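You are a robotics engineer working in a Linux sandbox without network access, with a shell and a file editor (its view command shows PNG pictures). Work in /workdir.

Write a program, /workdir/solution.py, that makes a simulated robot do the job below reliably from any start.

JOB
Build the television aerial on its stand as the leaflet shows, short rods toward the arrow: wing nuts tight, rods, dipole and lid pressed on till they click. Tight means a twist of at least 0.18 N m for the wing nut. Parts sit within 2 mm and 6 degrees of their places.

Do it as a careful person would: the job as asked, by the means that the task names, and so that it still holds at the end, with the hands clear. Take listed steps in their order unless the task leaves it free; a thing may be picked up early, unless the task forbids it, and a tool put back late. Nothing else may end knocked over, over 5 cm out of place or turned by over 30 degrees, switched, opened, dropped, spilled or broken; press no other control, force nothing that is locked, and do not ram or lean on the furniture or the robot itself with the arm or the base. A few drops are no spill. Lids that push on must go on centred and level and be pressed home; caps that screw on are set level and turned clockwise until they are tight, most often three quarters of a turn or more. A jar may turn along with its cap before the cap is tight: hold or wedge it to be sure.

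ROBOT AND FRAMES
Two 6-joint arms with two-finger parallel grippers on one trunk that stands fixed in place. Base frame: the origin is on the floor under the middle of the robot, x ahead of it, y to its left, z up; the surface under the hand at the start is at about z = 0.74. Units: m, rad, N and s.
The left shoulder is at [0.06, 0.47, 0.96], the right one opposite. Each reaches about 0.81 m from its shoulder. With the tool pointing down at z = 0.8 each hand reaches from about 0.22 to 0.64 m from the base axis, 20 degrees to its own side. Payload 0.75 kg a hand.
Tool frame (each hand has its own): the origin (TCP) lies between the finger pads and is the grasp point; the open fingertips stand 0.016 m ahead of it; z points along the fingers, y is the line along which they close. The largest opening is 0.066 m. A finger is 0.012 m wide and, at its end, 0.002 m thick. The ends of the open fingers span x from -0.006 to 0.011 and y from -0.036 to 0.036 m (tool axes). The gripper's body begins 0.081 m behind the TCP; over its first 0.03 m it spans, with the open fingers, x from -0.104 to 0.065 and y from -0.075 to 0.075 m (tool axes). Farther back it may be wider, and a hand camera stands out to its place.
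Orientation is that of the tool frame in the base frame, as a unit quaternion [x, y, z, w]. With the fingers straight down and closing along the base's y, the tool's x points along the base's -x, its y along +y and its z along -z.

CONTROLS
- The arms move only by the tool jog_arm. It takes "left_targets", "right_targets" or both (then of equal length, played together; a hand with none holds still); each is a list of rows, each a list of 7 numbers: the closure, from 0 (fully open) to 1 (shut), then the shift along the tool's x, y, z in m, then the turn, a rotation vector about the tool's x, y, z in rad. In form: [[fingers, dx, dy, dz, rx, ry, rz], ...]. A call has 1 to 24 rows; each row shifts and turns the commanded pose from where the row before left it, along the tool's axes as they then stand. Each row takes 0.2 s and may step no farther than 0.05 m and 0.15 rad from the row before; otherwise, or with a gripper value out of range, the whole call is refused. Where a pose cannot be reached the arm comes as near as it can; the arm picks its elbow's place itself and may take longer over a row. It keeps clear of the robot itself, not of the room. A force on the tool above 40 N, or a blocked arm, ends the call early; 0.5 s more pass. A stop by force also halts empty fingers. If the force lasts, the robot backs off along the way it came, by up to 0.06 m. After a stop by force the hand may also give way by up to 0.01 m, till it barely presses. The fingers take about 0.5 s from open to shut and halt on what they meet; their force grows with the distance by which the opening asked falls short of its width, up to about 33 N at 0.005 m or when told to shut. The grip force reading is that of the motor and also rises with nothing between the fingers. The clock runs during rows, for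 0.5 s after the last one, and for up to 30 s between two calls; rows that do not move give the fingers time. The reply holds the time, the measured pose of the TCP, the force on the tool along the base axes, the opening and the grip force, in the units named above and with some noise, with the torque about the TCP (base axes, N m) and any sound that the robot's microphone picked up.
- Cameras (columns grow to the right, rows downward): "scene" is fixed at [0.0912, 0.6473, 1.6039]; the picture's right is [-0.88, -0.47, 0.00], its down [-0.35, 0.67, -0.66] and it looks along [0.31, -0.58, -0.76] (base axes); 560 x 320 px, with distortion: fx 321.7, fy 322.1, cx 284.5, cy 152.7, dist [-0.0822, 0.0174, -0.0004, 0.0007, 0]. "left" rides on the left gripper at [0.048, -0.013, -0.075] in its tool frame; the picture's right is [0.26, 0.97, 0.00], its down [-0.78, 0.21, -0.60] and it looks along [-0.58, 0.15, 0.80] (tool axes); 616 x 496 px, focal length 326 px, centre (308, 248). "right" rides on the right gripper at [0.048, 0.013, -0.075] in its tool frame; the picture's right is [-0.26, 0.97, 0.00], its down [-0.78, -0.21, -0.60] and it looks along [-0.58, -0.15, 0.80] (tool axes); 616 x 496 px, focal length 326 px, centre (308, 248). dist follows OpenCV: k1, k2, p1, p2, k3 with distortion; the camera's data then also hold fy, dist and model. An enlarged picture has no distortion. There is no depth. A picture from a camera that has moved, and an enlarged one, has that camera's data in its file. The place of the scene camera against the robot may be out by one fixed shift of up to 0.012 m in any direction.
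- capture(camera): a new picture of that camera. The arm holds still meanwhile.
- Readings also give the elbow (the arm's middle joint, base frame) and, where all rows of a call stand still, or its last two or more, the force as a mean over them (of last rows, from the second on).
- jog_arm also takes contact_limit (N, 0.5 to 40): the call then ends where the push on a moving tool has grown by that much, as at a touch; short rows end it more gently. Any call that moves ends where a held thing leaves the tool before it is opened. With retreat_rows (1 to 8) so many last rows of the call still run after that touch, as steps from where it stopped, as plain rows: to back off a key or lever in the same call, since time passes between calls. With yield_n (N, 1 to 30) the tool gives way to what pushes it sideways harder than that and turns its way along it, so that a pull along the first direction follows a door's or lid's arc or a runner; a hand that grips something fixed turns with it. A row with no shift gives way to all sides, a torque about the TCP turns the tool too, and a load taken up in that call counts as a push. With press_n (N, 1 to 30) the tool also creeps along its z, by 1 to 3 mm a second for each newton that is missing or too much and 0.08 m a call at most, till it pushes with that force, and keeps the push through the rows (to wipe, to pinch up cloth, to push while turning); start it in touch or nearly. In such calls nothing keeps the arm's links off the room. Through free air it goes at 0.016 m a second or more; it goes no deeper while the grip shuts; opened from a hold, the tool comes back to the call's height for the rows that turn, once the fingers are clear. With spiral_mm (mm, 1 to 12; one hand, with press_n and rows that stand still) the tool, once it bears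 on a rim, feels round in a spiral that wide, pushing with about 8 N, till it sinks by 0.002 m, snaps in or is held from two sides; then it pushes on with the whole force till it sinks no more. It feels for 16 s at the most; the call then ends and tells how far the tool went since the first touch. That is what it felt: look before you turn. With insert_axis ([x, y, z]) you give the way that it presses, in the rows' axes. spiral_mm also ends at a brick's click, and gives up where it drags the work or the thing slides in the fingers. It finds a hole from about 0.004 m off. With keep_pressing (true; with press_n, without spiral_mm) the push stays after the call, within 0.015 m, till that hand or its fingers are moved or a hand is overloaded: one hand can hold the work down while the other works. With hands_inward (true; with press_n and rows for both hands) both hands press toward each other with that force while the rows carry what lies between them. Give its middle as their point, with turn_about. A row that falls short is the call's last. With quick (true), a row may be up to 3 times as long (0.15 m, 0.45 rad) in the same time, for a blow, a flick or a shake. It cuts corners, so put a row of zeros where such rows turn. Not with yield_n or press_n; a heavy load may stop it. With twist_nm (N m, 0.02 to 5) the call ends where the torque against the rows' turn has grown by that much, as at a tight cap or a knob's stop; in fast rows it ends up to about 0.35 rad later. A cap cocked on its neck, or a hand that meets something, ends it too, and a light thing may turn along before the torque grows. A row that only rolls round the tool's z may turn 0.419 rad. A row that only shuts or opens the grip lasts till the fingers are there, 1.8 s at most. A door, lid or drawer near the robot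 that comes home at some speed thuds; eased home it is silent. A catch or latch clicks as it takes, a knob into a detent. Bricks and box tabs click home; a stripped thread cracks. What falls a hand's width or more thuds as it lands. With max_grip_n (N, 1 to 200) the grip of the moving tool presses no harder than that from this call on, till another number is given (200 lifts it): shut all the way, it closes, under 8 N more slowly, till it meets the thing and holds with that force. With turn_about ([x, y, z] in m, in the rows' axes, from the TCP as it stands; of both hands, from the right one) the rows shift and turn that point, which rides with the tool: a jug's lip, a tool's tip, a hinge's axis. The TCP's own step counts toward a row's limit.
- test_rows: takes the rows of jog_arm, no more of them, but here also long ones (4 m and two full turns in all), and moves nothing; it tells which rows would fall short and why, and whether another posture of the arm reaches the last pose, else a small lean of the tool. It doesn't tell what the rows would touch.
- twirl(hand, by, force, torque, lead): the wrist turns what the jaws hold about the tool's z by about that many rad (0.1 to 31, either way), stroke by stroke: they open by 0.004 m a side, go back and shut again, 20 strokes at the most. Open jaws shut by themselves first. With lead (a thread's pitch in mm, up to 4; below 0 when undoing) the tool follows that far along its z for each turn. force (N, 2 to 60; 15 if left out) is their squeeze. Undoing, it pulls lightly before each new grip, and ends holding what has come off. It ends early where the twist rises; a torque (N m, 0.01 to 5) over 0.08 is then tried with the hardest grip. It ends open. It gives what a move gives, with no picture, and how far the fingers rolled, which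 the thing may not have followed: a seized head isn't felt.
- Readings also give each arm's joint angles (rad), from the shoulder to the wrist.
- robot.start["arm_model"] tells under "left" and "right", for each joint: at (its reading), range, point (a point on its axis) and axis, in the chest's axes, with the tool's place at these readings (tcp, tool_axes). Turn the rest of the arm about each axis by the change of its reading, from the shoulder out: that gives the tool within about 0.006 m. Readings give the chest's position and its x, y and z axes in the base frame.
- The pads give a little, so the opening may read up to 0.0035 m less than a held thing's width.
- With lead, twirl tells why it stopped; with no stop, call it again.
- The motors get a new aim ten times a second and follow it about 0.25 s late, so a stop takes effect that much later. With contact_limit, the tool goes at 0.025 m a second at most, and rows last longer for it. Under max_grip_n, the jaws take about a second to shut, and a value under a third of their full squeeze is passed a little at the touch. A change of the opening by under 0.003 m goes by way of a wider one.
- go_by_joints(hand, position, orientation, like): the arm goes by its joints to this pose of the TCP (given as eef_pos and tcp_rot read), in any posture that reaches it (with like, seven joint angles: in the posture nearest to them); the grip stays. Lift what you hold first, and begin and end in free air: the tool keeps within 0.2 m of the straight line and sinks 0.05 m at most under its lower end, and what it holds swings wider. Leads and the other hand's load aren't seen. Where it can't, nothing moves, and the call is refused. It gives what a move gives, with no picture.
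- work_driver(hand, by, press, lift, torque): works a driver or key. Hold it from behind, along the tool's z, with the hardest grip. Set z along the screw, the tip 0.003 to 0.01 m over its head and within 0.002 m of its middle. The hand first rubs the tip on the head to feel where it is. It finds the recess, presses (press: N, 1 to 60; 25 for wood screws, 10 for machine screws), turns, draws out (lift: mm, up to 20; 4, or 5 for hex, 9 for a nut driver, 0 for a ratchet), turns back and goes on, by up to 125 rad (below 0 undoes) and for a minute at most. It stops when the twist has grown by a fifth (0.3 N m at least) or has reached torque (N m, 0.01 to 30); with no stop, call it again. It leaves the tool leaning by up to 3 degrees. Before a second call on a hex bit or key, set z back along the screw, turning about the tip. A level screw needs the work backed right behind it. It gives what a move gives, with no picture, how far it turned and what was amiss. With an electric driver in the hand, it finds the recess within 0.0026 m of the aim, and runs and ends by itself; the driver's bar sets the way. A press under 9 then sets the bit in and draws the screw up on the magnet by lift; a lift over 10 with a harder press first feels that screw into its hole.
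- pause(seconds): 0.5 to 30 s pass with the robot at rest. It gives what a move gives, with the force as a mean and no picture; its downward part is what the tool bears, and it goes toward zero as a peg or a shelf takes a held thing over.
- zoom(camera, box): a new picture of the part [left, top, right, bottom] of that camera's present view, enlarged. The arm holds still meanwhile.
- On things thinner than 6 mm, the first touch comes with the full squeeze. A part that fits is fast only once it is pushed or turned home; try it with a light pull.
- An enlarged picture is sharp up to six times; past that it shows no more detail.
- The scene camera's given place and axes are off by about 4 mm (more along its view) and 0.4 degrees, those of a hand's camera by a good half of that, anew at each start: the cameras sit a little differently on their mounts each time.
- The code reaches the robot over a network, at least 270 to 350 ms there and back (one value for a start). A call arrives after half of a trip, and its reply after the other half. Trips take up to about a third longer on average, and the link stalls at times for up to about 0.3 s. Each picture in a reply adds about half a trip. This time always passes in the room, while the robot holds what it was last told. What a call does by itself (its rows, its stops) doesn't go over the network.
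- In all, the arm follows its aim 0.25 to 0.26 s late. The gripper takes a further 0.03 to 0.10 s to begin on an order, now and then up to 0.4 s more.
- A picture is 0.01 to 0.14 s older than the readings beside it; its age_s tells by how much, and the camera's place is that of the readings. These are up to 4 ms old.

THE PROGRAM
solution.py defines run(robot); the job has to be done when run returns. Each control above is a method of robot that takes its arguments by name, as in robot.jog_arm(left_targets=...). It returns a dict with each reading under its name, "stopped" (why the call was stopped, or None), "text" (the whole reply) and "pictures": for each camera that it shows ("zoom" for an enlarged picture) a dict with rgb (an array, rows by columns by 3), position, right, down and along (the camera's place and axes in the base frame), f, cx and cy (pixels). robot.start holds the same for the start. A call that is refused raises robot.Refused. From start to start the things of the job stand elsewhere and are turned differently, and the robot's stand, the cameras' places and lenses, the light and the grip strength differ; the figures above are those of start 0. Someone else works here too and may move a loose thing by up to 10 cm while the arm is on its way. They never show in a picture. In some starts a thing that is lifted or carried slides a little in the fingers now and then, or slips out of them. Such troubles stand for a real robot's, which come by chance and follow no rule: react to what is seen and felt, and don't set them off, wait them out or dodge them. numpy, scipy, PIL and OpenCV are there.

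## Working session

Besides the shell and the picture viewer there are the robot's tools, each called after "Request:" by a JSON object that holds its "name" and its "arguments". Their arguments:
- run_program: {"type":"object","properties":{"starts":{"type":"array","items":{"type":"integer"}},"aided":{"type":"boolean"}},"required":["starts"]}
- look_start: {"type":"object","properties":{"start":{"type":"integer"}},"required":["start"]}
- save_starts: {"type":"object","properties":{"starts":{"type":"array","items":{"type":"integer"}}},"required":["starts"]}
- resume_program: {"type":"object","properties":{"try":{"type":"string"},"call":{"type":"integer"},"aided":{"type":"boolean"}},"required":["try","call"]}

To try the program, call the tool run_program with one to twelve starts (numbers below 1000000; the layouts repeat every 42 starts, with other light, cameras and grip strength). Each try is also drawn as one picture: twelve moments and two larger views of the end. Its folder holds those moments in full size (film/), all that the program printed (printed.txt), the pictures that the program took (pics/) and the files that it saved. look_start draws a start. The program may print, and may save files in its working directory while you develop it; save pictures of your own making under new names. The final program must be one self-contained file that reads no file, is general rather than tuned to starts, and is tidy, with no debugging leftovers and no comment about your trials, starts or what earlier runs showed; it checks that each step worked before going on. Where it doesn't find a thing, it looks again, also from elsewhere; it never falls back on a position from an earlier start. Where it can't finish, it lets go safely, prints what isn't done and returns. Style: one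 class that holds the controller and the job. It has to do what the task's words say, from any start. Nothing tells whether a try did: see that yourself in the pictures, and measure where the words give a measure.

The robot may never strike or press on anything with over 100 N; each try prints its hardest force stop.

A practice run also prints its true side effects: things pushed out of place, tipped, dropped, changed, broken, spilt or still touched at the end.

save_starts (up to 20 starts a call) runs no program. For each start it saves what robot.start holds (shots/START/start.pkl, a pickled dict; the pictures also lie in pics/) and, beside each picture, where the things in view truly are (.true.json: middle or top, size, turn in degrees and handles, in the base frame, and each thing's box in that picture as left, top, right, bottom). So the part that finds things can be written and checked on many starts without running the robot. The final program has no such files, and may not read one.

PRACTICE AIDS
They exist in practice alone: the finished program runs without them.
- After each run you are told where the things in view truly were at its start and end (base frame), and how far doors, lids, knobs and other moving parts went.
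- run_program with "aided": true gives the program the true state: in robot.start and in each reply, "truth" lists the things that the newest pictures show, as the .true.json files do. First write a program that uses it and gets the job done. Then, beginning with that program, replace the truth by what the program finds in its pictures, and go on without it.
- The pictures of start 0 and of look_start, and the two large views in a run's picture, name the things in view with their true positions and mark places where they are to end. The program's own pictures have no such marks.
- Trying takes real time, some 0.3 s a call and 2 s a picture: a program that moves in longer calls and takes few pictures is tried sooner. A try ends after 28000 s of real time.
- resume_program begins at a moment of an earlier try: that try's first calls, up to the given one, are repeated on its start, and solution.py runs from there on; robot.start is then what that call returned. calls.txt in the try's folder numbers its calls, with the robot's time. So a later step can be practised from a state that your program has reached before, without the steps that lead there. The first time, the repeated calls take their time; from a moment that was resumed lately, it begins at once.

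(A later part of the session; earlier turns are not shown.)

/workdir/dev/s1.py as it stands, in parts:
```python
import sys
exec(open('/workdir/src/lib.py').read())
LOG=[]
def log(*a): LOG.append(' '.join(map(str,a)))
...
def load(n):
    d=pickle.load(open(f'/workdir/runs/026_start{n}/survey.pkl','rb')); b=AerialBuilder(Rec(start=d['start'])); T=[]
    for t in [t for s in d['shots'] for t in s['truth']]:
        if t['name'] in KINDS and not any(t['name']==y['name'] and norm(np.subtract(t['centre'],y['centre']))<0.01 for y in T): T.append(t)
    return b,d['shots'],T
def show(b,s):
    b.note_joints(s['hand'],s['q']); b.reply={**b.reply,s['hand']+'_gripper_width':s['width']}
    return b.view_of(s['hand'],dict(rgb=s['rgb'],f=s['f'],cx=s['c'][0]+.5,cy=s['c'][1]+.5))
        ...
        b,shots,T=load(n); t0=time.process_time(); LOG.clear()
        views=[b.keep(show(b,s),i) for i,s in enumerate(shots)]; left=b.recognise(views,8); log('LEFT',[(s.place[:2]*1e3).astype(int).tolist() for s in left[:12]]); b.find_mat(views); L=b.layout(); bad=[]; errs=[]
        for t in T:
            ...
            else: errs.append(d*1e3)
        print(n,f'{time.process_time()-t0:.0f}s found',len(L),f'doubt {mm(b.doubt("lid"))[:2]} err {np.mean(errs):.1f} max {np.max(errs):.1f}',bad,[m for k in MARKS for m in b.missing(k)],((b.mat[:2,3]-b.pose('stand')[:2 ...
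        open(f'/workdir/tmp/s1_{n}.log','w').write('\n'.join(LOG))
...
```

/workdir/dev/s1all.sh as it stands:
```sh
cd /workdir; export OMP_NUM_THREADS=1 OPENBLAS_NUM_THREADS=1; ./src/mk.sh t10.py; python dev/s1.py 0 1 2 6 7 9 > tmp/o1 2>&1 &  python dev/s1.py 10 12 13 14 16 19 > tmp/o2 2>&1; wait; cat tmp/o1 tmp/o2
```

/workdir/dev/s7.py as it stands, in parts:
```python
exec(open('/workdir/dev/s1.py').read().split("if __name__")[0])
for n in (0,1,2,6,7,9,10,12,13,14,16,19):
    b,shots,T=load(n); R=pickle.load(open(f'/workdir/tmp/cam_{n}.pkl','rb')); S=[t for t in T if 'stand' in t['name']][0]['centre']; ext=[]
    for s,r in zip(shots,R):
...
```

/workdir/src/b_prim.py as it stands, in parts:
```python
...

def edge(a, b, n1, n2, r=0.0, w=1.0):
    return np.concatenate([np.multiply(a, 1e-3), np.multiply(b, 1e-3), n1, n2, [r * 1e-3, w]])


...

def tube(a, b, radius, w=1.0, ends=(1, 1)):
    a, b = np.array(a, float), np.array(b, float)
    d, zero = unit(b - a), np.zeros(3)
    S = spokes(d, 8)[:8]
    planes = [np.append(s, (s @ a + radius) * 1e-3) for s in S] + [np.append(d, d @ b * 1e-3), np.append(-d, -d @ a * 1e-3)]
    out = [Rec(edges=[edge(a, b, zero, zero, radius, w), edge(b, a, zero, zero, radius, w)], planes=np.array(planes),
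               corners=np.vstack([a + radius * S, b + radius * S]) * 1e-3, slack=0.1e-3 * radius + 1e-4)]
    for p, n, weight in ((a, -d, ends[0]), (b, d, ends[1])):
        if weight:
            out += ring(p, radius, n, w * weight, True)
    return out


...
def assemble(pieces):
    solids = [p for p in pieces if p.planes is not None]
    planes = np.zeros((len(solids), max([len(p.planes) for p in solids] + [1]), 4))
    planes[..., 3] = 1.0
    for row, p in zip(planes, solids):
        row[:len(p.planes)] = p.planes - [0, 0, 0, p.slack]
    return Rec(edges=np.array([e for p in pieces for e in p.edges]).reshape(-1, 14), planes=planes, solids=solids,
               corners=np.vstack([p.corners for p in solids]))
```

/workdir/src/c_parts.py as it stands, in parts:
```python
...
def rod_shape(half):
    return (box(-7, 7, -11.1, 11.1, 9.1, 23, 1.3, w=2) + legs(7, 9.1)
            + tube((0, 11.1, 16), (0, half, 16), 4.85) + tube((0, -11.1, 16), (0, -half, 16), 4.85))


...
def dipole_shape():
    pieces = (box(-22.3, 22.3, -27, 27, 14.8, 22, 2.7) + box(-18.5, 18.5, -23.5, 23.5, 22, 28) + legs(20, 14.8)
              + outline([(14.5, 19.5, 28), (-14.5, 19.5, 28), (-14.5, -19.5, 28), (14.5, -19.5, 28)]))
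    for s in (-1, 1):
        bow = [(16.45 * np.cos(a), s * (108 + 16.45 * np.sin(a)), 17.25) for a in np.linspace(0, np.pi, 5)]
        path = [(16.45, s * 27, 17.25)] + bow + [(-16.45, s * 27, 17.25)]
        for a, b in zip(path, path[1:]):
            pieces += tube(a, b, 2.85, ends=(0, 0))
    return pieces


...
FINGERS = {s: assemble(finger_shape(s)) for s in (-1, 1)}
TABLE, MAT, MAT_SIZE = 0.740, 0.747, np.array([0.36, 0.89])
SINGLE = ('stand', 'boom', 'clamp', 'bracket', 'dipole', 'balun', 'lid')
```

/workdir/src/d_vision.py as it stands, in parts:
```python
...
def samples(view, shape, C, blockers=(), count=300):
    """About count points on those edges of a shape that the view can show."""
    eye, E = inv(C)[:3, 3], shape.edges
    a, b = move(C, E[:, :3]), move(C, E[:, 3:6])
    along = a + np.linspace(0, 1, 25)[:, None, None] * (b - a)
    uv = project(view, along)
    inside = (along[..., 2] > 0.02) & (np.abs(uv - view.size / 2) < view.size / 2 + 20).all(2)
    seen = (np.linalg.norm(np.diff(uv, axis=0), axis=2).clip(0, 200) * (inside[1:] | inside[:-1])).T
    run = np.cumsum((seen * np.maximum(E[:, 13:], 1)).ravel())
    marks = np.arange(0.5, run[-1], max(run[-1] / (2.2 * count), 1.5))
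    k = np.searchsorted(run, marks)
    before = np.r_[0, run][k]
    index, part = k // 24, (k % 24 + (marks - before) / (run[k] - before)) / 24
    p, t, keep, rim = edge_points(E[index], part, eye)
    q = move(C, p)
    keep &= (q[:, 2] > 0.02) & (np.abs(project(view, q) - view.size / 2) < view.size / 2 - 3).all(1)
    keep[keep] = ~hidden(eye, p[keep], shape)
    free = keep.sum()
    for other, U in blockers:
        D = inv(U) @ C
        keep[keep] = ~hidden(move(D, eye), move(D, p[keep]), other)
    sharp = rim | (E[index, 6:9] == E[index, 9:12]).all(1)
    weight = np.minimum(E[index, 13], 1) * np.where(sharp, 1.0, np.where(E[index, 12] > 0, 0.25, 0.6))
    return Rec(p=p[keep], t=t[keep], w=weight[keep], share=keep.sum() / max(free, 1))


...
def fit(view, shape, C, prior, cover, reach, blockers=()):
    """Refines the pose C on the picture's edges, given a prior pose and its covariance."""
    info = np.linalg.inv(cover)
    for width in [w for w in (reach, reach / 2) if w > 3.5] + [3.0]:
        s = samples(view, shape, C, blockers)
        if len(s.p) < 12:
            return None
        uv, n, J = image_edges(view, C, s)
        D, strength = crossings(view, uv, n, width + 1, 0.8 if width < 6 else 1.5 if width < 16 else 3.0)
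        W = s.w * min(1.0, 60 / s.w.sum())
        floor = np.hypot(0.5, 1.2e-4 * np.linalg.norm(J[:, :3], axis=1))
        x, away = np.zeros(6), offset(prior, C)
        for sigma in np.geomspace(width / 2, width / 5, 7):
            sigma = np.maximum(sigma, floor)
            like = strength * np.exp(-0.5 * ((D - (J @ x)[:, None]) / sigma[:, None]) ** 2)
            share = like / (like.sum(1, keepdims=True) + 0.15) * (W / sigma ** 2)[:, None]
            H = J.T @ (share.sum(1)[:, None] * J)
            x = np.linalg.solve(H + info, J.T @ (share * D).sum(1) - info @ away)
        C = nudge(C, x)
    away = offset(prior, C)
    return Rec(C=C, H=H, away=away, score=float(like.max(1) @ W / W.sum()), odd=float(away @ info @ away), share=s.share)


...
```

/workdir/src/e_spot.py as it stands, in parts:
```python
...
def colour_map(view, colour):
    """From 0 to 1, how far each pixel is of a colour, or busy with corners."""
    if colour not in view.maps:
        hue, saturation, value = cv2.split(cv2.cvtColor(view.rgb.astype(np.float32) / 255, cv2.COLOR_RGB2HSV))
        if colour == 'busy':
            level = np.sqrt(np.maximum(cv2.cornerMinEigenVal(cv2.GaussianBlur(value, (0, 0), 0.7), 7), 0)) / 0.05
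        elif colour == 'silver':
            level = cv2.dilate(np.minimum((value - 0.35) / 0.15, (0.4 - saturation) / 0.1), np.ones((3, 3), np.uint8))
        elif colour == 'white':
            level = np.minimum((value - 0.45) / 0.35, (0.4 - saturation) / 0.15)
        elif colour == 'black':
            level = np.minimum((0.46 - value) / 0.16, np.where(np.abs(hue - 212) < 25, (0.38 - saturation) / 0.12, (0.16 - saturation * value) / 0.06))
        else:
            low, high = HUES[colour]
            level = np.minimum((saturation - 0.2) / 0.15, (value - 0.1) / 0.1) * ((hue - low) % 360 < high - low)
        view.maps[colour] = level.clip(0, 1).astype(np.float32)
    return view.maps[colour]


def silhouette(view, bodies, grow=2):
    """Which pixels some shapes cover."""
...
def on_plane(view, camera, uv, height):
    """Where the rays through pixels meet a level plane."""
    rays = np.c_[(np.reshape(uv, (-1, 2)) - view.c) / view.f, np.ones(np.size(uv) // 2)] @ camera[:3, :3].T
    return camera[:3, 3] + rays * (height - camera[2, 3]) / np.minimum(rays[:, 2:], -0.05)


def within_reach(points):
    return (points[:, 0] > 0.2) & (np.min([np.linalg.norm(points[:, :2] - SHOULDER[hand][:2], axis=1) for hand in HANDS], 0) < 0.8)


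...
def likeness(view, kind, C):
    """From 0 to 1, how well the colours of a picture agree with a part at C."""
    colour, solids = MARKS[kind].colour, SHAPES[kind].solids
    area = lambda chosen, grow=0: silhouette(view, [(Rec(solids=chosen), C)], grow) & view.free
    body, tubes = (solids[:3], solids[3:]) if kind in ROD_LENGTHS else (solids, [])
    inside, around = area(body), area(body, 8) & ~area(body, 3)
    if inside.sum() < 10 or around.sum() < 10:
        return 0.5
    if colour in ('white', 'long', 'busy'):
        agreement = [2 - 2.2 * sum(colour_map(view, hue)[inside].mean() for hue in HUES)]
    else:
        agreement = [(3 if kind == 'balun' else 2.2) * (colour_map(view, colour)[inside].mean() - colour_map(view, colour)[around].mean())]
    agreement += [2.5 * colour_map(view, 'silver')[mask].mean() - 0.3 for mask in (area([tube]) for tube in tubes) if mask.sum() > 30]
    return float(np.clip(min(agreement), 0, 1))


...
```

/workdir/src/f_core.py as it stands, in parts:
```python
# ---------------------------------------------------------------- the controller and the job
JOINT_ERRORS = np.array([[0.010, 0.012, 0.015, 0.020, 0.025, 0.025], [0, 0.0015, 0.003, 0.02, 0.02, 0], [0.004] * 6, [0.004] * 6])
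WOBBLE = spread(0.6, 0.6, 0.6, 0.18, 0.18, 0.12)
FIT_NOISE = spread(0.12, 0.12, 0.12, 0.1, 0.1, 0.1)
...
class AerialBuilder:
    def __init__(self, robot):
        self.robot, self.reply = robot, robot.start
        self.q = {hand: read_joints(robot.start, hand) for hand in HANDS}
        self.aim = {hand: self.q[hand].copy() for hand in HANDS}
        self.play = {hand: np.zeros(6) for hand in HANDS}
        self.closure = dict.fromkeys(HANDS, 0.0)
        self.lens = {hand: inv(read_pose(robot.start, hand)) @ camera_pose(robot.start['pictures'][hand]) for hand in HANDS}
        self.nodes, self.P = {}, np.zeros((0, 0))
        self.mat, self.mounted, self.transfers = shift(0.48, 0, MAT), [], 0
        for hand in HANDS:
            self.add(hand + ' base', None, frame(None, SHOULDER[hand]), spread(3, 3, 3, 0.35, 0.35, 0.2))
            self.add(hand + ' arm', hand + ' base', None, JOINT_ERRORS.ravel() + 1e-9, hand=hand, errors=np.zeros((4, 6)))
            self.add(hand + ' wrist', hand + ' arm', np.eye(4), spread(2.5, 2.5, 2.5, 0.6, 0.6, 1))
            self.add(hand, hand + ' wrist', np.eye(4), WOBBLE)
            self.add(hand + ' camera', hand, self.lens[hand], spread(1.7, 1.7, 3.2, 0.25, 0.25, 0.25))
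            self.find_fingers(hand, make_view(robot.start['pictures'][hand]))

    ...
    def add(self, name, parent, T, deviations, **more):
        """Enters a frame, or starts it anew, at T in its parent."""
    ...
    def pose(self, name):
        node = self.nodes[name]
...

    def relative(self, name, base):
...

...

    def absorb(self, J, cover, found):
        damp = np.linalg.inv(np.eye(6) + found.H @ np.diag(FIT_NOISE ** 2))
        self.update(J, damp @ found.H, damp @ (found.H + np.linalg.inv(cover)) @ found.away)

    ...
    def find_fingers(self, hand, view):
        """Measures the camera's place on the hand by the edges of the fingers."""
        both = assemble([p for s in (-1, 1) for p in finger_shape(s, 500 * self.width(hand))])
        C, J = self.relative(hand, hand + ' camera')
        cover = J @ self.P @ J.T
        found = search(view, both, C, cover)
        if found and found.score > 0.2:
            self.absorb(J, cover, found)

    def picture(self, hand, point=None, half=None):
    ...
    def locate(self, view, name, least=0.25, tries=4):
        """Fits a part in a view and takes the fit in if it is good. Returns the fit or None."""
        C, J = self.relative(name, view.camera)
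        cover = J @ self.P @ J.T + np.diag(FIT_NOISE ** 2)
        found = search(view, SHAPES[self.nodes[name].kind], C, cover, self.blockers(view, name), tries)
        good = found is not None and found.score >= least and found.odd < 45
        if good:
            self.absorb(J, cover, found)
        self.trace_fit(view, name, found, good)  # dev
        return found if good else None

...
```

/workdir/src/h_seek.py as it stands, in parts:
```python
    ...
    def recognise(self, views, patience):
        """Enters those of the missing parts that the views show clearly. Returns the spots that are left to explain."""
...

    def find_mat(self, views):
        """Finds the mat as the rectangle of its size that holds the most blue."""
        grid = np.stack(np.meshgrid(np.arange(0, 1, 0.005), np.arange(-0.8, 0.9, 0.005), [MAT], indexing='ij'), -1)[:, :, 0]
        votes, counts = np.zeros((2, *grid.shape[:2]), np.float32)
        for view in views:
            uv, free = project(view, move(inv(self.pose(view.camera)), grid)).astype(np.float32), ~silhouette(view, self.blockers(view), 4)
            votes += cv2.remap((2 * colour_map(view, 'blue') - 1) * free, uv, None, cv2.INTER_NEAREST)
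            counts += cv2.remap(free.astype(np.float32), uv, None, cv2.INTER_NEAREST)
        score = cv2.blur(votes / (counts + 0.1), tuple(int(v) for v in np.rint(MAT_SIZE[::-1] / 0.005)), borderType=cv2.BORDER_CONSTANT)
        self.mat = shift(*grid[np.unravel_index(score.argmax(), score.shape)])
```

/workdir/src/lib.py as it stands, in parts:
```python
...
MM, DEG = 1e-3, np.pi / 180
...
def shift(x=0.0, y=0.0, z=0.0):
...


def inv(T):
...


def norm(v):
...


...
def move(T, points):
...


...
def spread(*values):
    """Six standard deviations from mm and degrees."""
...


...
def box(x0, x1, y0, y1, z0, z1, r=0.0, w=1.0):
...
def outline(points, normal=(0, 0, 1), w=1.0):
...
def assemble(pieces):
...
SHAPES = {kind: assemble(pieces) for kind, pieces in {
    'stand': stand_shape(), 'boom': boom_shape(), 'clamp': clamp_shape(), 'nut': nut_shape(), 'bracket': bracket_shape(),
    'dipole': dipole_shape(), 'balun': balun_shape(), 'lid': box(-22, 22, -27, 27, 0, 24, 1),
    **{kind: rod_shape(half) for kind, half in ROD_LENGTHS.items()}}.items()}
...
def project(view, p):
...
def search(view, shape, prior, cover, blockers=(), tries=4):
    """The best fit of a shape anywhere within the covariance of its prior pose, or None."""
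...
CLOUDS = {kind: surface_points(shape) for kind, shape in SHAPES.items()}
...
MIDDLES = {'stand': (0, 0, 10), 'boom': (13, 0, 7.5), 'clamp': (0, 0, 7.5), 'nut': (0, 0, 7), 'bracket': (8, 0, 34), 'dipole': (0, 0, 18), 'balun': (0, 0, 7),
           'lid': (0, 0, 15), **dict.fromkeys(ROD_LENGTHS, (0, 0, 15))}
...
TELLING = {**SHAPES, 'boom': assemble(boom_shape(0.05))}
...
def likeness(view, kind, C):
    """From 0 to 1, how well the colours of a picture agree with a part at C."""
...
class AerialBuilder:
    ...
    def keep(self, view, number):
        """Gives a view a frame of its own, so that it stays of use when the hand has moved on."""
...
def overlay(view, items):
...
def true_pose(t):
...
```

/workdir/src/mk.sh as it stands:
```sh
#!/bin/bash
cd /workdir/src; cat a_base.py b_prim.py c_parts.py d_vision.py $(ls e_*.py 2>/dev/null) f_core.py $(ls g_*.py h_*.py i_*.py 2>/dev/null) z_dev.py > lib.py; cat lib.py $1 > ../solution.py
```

```bash
cd /workdir; export OMP_NUM_THREADS=1 OPENBLAS_NUM_THREADS=1; cat > dev/ed.py <<'E'
def sub(path, a, b, n=1):
    path='/workdir/src/'+path if '/' not in path else path
    s=open(path).read(); assert s.count(a)==n, (path, a, s.count(a)); open(path,'w').write(s.replace(a,b))
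def between(path, a, b, new):
    path='/workdir/src/'+path if '/' not in path else path
    s=open(path).read(); i=s.index(a); j=s.index(b,i) if b else len(s); open(path,'w').write(s[:i]+new+s[j:])
E
python - <<'E'
exec(open('/workdir/dev/ed.py').read())
sub('c_parts.py',"np.array([0.36, 0.89])","np.array([0.36, 0.9])\nMAT_SHAPE = assemble(box(-180, 180, -450, 450, -2, 0))")
sub('f_core.py',"[[0.010, 0.012, 0.015, 0.020, 0.025, 0.025], [0, 0.0015, 0.003, 0.02, 0.02, 0], [0.004] * 6, [0.004] * 6]","[[0.014, 0.016, 0.02, 0.028, 0.034, 0.034], [0, 0.0015, 0.003, 0.02, 0.02, 0], [0.003] * 6, [0.003] * 6]")
sub('f_core.py',"WOBBLE = spread(0.6, 0.6, 0.6,","WOBBLE = spread(0.8, 0.8, 0.8,")
sub('f_core.py',"spread(2.5, 2.5, 2.5, 0.6, 0.6, 1)","spread(1.2, 1.2, 1.2, 0.3, 0.3, 0.5)")
sub('f_core.py',"def absorb(self, J, cover, found):","def absorb(self, J, cover, found, noise=FIT_NOISE):")
sub('f_core.py',"found.H @ np.diag(FIT_NOISE ** 2))","found.H @ np.diag(noise ** 2))")
sub('f_core.py',"self.mat, self.mounted, self.transfers = shift(0.48, 0, MAT), [], 0","self.mounted, self.transfers = [], 0\n        self.add('mat', None, shift(0.48, 0, MAT), spread(50, 80, 0.3, 0.03, 0.03, 0.5))")
for f in ('g_plan.py','h_move.py'):
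    s=open('/workdir/src/'+f).read(); open('/workdir/src/'+f,'w').write(s.replace('self.mat',"self.pose('mat')"))
between('h_seek.py','    def find_mat(',None,'''    def find_mat(self, views):
        """Finds the mat as the rectangle of its size that holds the most blue, and lines the views up on its outline."""
        grid = np.stack(np.meshgrid(np.arange(0, 1, 0.005), np.arange(-0.8, 0.9, 0.005), [MAT], indexing='ij'), -1)[:, :, 0]
        votes, counts = np.zeros((2, *grid.shape[:2]), np.float32)
        for view in views:
            uv, free = project(view, move(inv(self.pose(view.camera)), grid)).astype(np.float32), ~silhouette(view, view.fingers, 4)
            votes += cv2.remap((2 * colour_map(view, 'blue') - 1) * free, uv, None, cv2.INTER_NEAREST)
            counts += cv2.remap(free.astype(np.float32), uv, None, cv2.INTER_NEAREST)
        score = cv2.blur(votes / (counts + 0.1), tuple(int(v) for v in np.rint(MAT_SIZE[::-1] / 0.005)), borderType=cv2.BORDER_CONSTANT)
        self.add('mat', None, shift(*grid[np.unravel_index(score.argmax(), score.shape)]), spread(25, 25, 0.3, 0.03, 0.03, 0.5))
        for view in views:
            C, J = self.relative('mat', view.camera)
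            cover, plain = J @ self.P @ J.T + np.diag(MAT_NOISE ** 2), mat_view(view, C)
            found = plain and search(plain, MAT_SHAPE, C, cover, view.fingers)
            if found and found.score > 0.4 and found.odd < 30:
                self.absorb(J, cover, found, MAT_NOISE)
            log('mat', view.camera, found and (round(found.score, 2), round(found.odd)))  # dev
''')
sub('f_core.py',"SAG = ","MAT_NOISE = spread(1, 1, 1.5, 0.15, 0.15, 0.1)\nSAG = ")
sub('e_spot.py',"def within_reach(",'''def mat_view(view, C):
    """A view that shows only the mat, which lies about at C, in white; or None."""
    blue = (colour_map(view, 'blue') > 0.5) & ~silhouette(view, view.fingers)
    rows, columns = np.nonzero(cv2.morphologyEx(blue.astype(np.uint8), cv2.MORPH_OPEN, np.ones((5, 5), np.uint8)))
    uv = np.c_[columns, rows]
    uv = uv[(np.abs(on_plane(view, inv(C), uv, 0)[:, :2]) < MAT_SIZE / 2 + 0.05).all(1)]
    if len(uv) < 3000:
        return None
    image = cv2.fillConvexPoly(np.zeros(view.rgb.shape, np.uint8), cv2.convexHull(uv.astype(np.int32)), (255, 255, 255))
    return Rec(**{**vars(view), 'rgb': image, 'slopes': {}, 'maps': {}})


def within_reach(''')
sub('e_spot.py',"np.minimum((0.46 - value) / 0.16,","np.minimum((0.66 - value) / 0.18,")
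sub('e_spot.py',"(0.38 - saturation) / 0.12","(0.3 - saturation) / 0.1")
sub('e_spot.py',"""        agreement = [(3 if kind == 'balun' else 2.2) * (colour_map(view, colour)[inside].mean() - colour_map(view, colour)[around].mean())]""",
"""        level, glare = colour_map(view, colour), (view.rgb[inside].min(1) > 215).mean() * (kind == 'clamp')
        agreement = [(3 if kind == 'balun' else 2.2) * (level[inside].mean() + glare - level[around].mean())]""")
sub('/workdir/dev/s1.py',"left=b.recognise(views,8);","b.find_mat(views); left=b.recognise(views,8);")
sub('/workdir/dev/s1.py'," b.find_mat(views); L="," L=")
sub('/workdir/dev/s1.py',"b.mat[:2,3]","b.pose('mat')[:2,3]")
E
bash dev/s1all.sh; grep -h "^mat" tmp/s1_1[036].log | awk '{printf "%s%s ",$4,$5}'
```

```text
0 47s found 15 doubt [2.1 2.6] err 3.6 max 8.8 ['bracket [0.404, 0.19] t0: d9000 y91 t0', 'nut [0.638, 0.113] t0: d4 y8 t8', 'nut [0.391, 0.447] t90: d269 y32 t3', 'reflector [0.497, 0.393] t0: d92 y0 t1', 'reflector [0.497, 0.346] t0: d45 y0 t1'] ['bracket', 'reflector 2', 'reflector 3', 'nut 3'] [-35.  -1.]
1 37s found 17 doubt [2.  2.4] err 4.0 max 5.2 ['reflector [0.44, 0.486] t90: d118 y3 t0', 'yellow [0.631, -0.347] t0: d8 y0 t11'] ['green 2', 'reflector 3'] [-35.   0.]
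2 42s found 18 doubt [2.1 2.2] err 4.3 max 12.2 ['reflector [0.406, 0.58] t0: d10 y0 t96'] ['green 2'] [-35.   0.]
6 37s found 19 doubt [2.  2.3] err 5.4 max 10.4 [] [] [-35.  -0.]
7 47s found 18 doubt [2.2 2. ] err 4.6 max 14.0 ['reflector [0.599, 0.207] t0: d211 y84 t1'] ['reflector 3'] [-33. -13.]
9 49s found 16 doubt [2.9 2.2] err 5.0 max 6.5 ['reflector [0.445, 0.435] t0: d50 y3 t4', 'reflector [0.445, 0.341] t0: d6 y0 t10', 'red [0.34, -0.311] t0: d192 y4 t3', 'green [0.627, -0.269] t180: d6 y0 t2'] ['red 2', 'green 2', 'reflector 3'] [-34.   4.]
10 46s found 14 doubt [2.  2.2] err 9.3 max 18.1 ['bracket [0.405, 0.23] t0: d9000 y90 t0', 'nut [0.286, 0.152] t42: d327 y81 t6', 'nut [0.276, 0.06] t90: d363 y12 t6', 'reflector [0.495, 0.435] t0: d74 y0 t2', 'reflector [0.495, 0.388] t0: d27 y0 t2', 'reflector [0.495, 0.341] t0: d21 y0 t2'] ['bracket', 'reflector 2', 'reflector 3', 'nut 2', 'nut 3'] [-36. -12.]
12 40s found 16 doubt [2.2 2.4] err 7.8 max 13.4 ['clamp [0.334, 0.131] t0: d7 y1 t10', 'dipole [0.355, -0.08] t0: d576 y89 t90', 'reflector [0.445, 0.485] t0: d59 y4 t17', 'reflector [0.481, 0.523] t0: d14 y0 t17', 'red [0.34, -0.261] t0: d9000 y90 t0', 'red [0.51, -0.355] t0: d9000 y90 t0'] ['red 1', 'red 2', 'reflector 3'] [-18.  31.]
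13 46s found 18 doubt [2.1 2.3] err 4.0 max 9.0 ['nut [0.481, 0.584] t14: d243 y68 t3', 'yellow [0.331, -0.249] t0: d6 y1 t90'] ['nut 3'] [-35.  -1.]
14 41s found 19 doubt [1.9 2.3] err 2.4 max 4.2 [] [] [-35.  -0.]
16 42s found 11 doubt [2.4 2.2] err 5.0 max 6.4 ['bracket [0.405, 0.13] t0: d9000 y90 t0', 'nut [0.667, 0.176] t0: d352 y74 t2', 'nut [0.526, 0.384] t0: d149 y50 t2', 'reflector [0.495, 0.335] t0: d9000 y90 t0', 'reflector [0.495, 0.288] t0: d9000 y90 t0', 'reflector [0.444, 0.251] t0: d9000 y87 t0', 'red [0.5, -0.654] t0: d9000 y46 t0', 'red [0.665, -0.474] t11: d9000 y68 t0'] ['red 1', 'red 2', 'bracket', 'reflector 1', 'reflector 2', 'reflector 3', 'nut 2', 'nut 3'] [-36.   1.]
19 51s found 16 doubt [2.4 2.3] err 3.9 max 6.0 ['clamp [0.295, 0.205] t20: d9000 y81 t0', 'reflector [0.495, 0.438] t0: d45 y1 t1', 'red [0.39, -0.261] t0: d10 y0 t15', 'yellow [0.57, -0.308] t0: d10 y0 t15', 'green [0.615, -0.082] t0: d364 y77 t13'] ['clamp', 'green 2', 'reflector 3'] [-35.  -1.]
(0.9,2) (0.86,30) (0.8,12) (0.71,40) (0.78,14) (0.75,20) (0.92,4) (0.93,5) (0.91,1) (0.86,1) (0.78,1) (0.76,1) (0.92,2) (0.93,6) (0.88,2) (0.9,0) (0.83,1) (0.84,1) (0.9,7) (0.89,1) (0.89,1) (0.88,0) (0.65,1) (0.67,0) (0.88,9) (0.55,36) (0.73,15) (0.72,27) (0.72,21) (0.59,2) (0.89,4) (0.9,7) (0.89,4) (0.89,1) (0.82,1) (0.81,1) 
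```

```bash
cd /workdir; export OMP_NUM_THREADS=1 OPENBLAS_NUM_THREADS=1; cat > dev/s8.py <<'E'
exec(open('/workdir/dev/s1.py').read().split("if __name__")[0])
rows=[]
for n in (10,16):
    b,shots,T=load(n); views=[b.keep(show(b,s),i) for i,s in enumerate(shots)]; b.find_mat(views); ims=[]
    for v in views[1:5]:
        C=b.relative('mat',v.camera)[0]; im=overlay(v,[(MAT_SHAPE,C,v.fingers,(0,0,255))]); p=mat_view(v,C)
        im[cv2.Canny(p.rgb,50,100)>0]=(0,255,0); ims.append(im)
    rows.append(np.hstack(ims)); rows.append(np.hstack([(np.dstack([colour_map(v,c) for c in ('blue','black','busy')])*255).astype(np.uint8) for v in views[1:5]]))
cv2.imwrite('/workdir/tmp/a.png',cv2.resize(np.vstack(rows),None,fx=.7,fy=.7,interpolation=cv2.INTER_AREA))
E
rm tmp/a.png; python dev/s8.py
```

```text
(no output)
```

View /workdir/tmp/a.png

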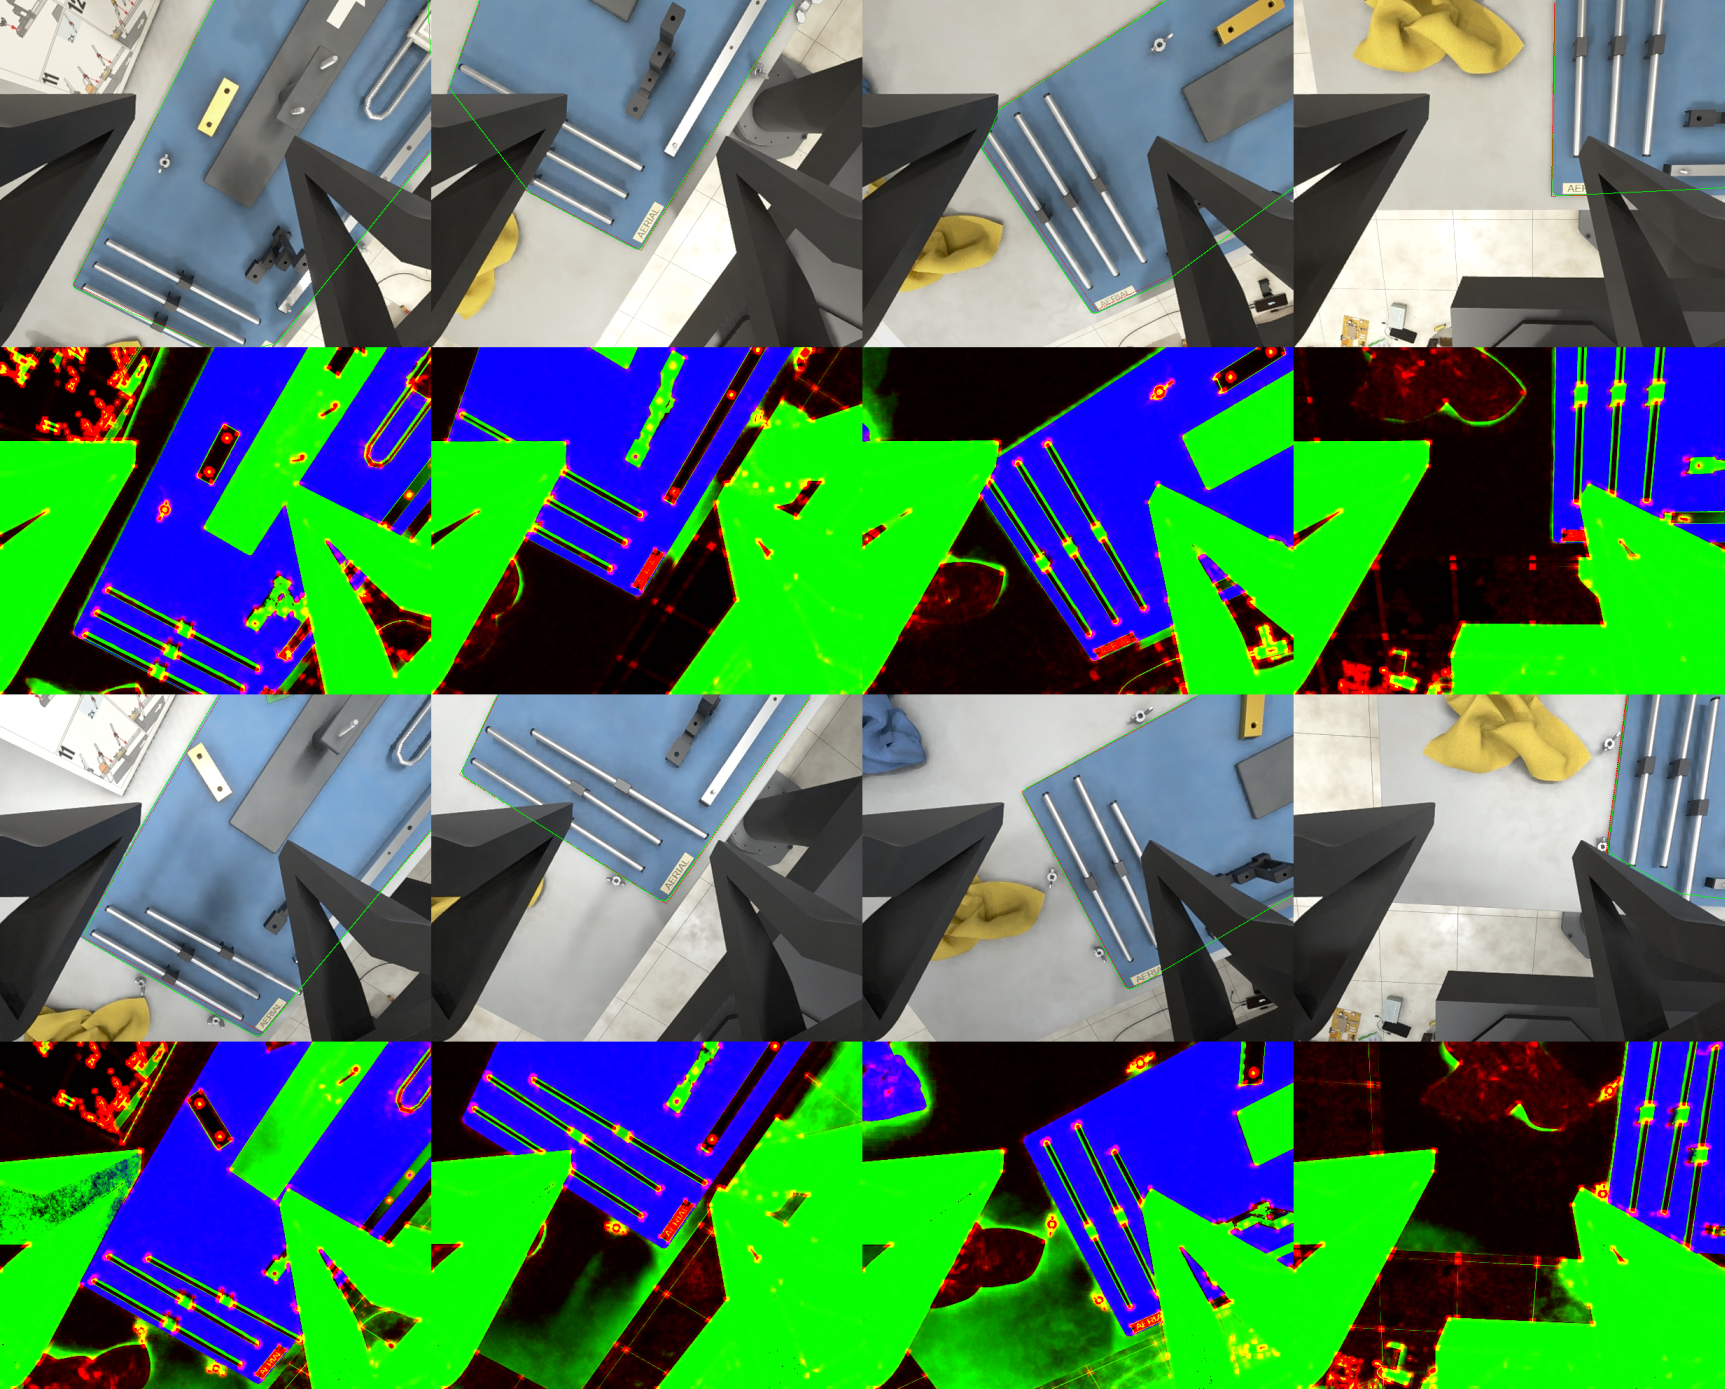

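```bash
cd /workdir; export OMP_NUM_THREADS=1 OPENBLAS_NUM_THREADS=1; cat > dev/s9.py <<'E'
exec(open('/workdir/dev/s1.py').read().split("if __name__")[0])
import collections
st=collections.defaultdict(list); tiles=[]
for n in (0,1,2,6,7,9,10,12,13,14,16,19):
    b,shots,T=load(n); R=pickle.load(open(f'/workdir/tmp/cam_{n}.pkl','rb'))
    for s,r in zip(shots,R):
        if sum(o is not None for o in r['ok'])<4 or max(o or 0 for o in r['ok'])>15: continue
        v=show(b,s); v.free=~silhouette(v,v.fingers,4); eye=inv(r['cam'])
        for t in T:
            if t['tilt']>3: continue
            k,P=true_pose(t); uv=np.rint(project(v,move(eye@P,CLOUDS[k]))).astype(int); u=uv[((uv>=0)&(uv<v.size)).all(1)]
            if v.free[u[:,1],u[:,0]].sum()/len(uv)<0.6: continue
            f=search(v,TELLING[k],eye@P,np.diag(spread(2,2,2,2,2,2)**2),v.fingers)
            if f:
                l=likeness(v,k,f.C); st[k].append((f.score,l,f.odd))
                if (l<0.5 or f.score<0.35) and len(tiles)<40:
                    c=project(v,move(f.C,np.array(MIDDLES[k])*MM)); im=overlay(Rec(**vars(v)),[(SHAPES[k],f.C,v.fingers,(0,0,255))]); im=cv2.getRectSubPix(im,(110,110),tuple(map(float,c))); im=cv2.resize(im,None,fx=2,fy=2)
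                    cv2.putText(im,f'{k} {f.score:.2f} {l:.2f}',(2,14),0,.5,(0,255,255),1); tiles.append(im)
for k,x in st.items(): x=np.array(x); print(k,len(x),*[np.percentile(x[:,i],[10,50,90]) for i in range(3)])
tiles+=[tiles[0]*0]*(-len(tiles)%8); cv2.imwrite('/workdir/tmp/a.png',np.vstack([np.hstack(tiles[i:i+8]) for i in range(0,len(tiles),8)]))
E
rm tmp/a.png; python dev/s9.py
```

```text
bracket 32 [0.37 0.46 0.55] [1. 1. 1.] [0.17 0.43 0.8 ]
nut 101 [0.42 0.5  0.57] [0.96 1.   1.  ] [0.11 0.37 2.1 ]
reflector 92 [0.31 0.44 0.56] [0.96 1.   1.  ] [0.19 0.82 2.49]
stand 39 [0.45 0.58 0.65] [1. 1. 1.] [0.03 0.15 0.57]
clamp 30 [0.53 0.64 0.74] [1. 1. 1.] [ 0.4   2.01 11.03]
dipole 30 [0.34 0.45 0.59] [1. 1. 1.] [0.13 0.96 2.45]
lid 41 [0.65 0.71 0.78] [1. 1. 1.] [0.08 0.35 0.87]
balun 39 [0.49 0.53 0.6 ] [0.65 1.   1.  ] [0.29 1.05 2.58]
red 52 [0.3  0.43 0.61] [1. 1. 1.] [0.31 0.99 3.5 ]
yellow 45 [0.32 0.4  0.56] [1. 1. 1.] [0.25 1.12 2.9 ]
boom 1 [0.66 0.66 0.66] [1. 1. 1.] [0.75 0.75 0.75]
green 16 [0.31 0.45 0.56] [1. 1. 1.] [0.15 0.69 3.66]
```

View /workdir/tmp/a.png

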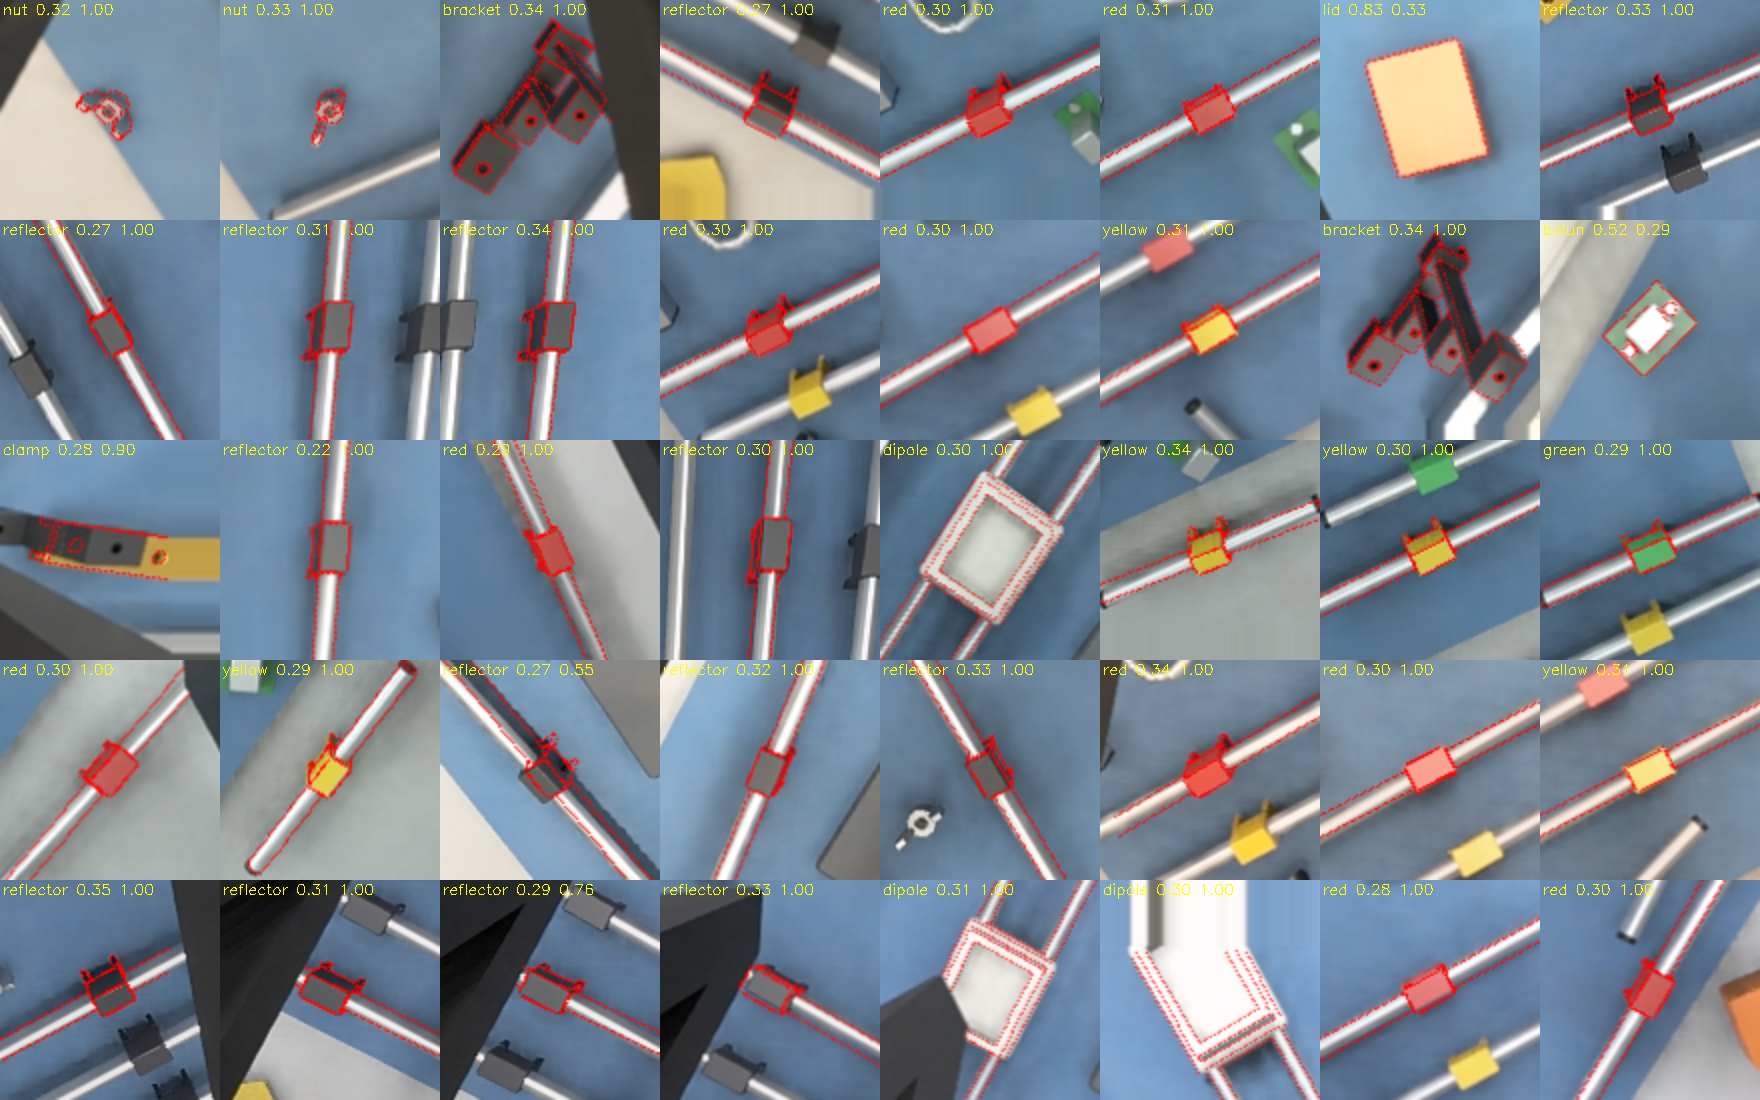

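```bash
cd /workdir; export OMP_NUM_THREADS=1 OPENBLAS_NUM_THREADS=1; python - <<'E'
exec(open('/workdir/dev/ed.py').read())
sub('b_prim.py','''def edge(a, b, n1, n2, r=0.0, w=1.0):
    return np.concatenate([np.multiply(a, 1e-3), np.multiply(b, 1e-3), n1, n2, [r * 1e-3, w]])''','''def edge(a, b, n1, n2, r=0.0, w=1.0, vague=0.12):
    """An edge from a to b between faces with these normals: its rounding, its weight and how vaguely pictures show it."""
    return np.concatenate([np.multiply(a, 1e-3), np.multiply(b, 1e-3), n1, n2, [r * 1e-3, w, vague * 1e-3]])''')
sub('b_prim.py',"def tube(a, b, radius, w=1.0, ends=(1, 1)):","def tube(a, b, radius, w=1.0, ends=(1, 1), vague=0.12):")
sub('b_prim.py',"edges=[edge(a, b, zero, zero, radius, w), edge(b, a, zero, zero, radius, w)]","edges=[edge(p, q, zero, zero, radius, w, vague) for p, q in ((a, b), (b, a))]")
sub('b_prim.py',"reshape(-1, 14)","reshape(-1, 15)")
sub('c_parts.py',"            + tube((0, 11.1, 16), (0, half, 16), 4.85) + tube((0, -11.1, 16), (0, -half, 16), 4.85))","            + [p for s in (-1, 1) for p in tube((0, s * 11.1, 16), (0, s * half, 16), 4.7, ends=(1, 2), vague=1.2)])")
sub('c_parts.py',"tube(a, b, 2.85, ends=(0, 0))","tube(a, b, 2.85, ends=(0, 0), vague=0.6)")
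sub('d_vision.py',"np.maximum(E[:, 13:], 1)","np.maximum(E[:, 13:14], 1)")
sub('d_vision.py',"w=weight[keep], share","w=weight[keep], vague=E[index[keep], 14], share")
sub('d_vision.py',"np.hypot(0.5, 1.2e-4 * np","np.hypot(0.5, s.vague * np")
sub('f_core.py',"""        cover = J @ self.P @ J.T + np.diag(FIT_NOISE ** 2)
        found = search(view, SHAPES""","""        noise = FIT_NOISE * max(1.0, norm(C[:3, 3]) / 0.13)
        cover = J @ self.P @ J.T + np.diag(noise ** 2)
        found = search(view, SHAPES""")
sub('f_core.py',"            self.absorb(J, cover, found)\n        self.trace_fit","            self.absorb(J, cover, found, noise)\n        self.trace_fit")
sub('f_core.py',"MAT_NOISE = spread(1, 1, 1.5, 0.15, 0.15, 0.1)","MAT_NOISE = spread(3, 5, 4, 0.5, 0.5, 0.4)")
sub('e_spot.py',"cv2.MORPH_OPEN, np.ones((5, 5), np.uint8)","cv2.MORPH_OPEN, np.ones((3, 3), np.uint8)")
E
bash dev/s1all.sh
```

```text
0 49s found 18 doubt [2.2 2.8] err 7.4 max 10.1 ['nut [0.391, 0.447] t90: d274 y31 t2'] ['nut 3'] [-35.   1.]
1 42s found 18 doubt [2.2 2.7] err 2.4 max 9.0 ['reflector [0.44, 0.486] t90: d114 y2 t0', 'red [0.547, -0.448] t0: d3 y2 t17'] ['reflector 3'] [-35.   0.]
2 28s found 19 doubt [2.2 2.3] err 6.5 max 14.6 ['reflector [0.406, 0.58] t0: d5 y1 t87'] [] [-34.   1.]
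6 28s found 19 doubt [2.1 2.5] err 4.8 max 10.1 [] [] [-35.   1.]
7 29s found 19 doubt [2.7 2.3] err 6.7 max 10.0 [] [] [-34. -15.]
9 27s found 19 doubt [2.8 2.1] err 3.9 max 7.3 ['green [0.627, -0.269] t180: d9 y0 t1'] [] [-34.   0.]
10 47s found 17 doubt [2.3 2.4] err 3.2 max 5.4 ['nut [0.286, 0.152] t42: d330 y82 t4', 'nut [0.276, 0.06] t90: d361 y11 t4'] ['nut 2', 'nut 3'] [-35.   1.]
12 46s found 17 doubt [2.3 2.4] err 5.2 max 11.0 ['clamp [0.334, 0.131] t0: d4 y1 t10', 'dipole [0.355, -0.08] t0: d575 y88 t87', 'reflector [0.445, 0.485] t0: d52 y4 t95', 'reflector [0.481, 0.523] t0: d4 y0 t95', 'red [0.34, -0.261] t0: d197 y1 t2'] ['red 2', 'reflector 3'] [-18.  28.]
13 28s found 19 doubt [2.2 2.8] err 3.0 max 4.4 [] [] [-35.   1.]
14 28s found 19 doubt [2.2 2.6] err 5.3 max 7.5 ['yellow [0.454, -0.501] t0: d10 y11 t94'] [] [-34.   0.]
16 27s found 19 doubt [2.7 2.3] err 5.9 max 16.6 ['reflector [0.495, 0.335] t0: d8 y2 t87'] [] [-35.   2.]
19 27s found 18 doubt [2.2 2.2] err 3.5 max 5.0 ['clamp [0.295, 0.205] t20: d9000 y81 t0'] ['clamp'] [-36.   1.]
```

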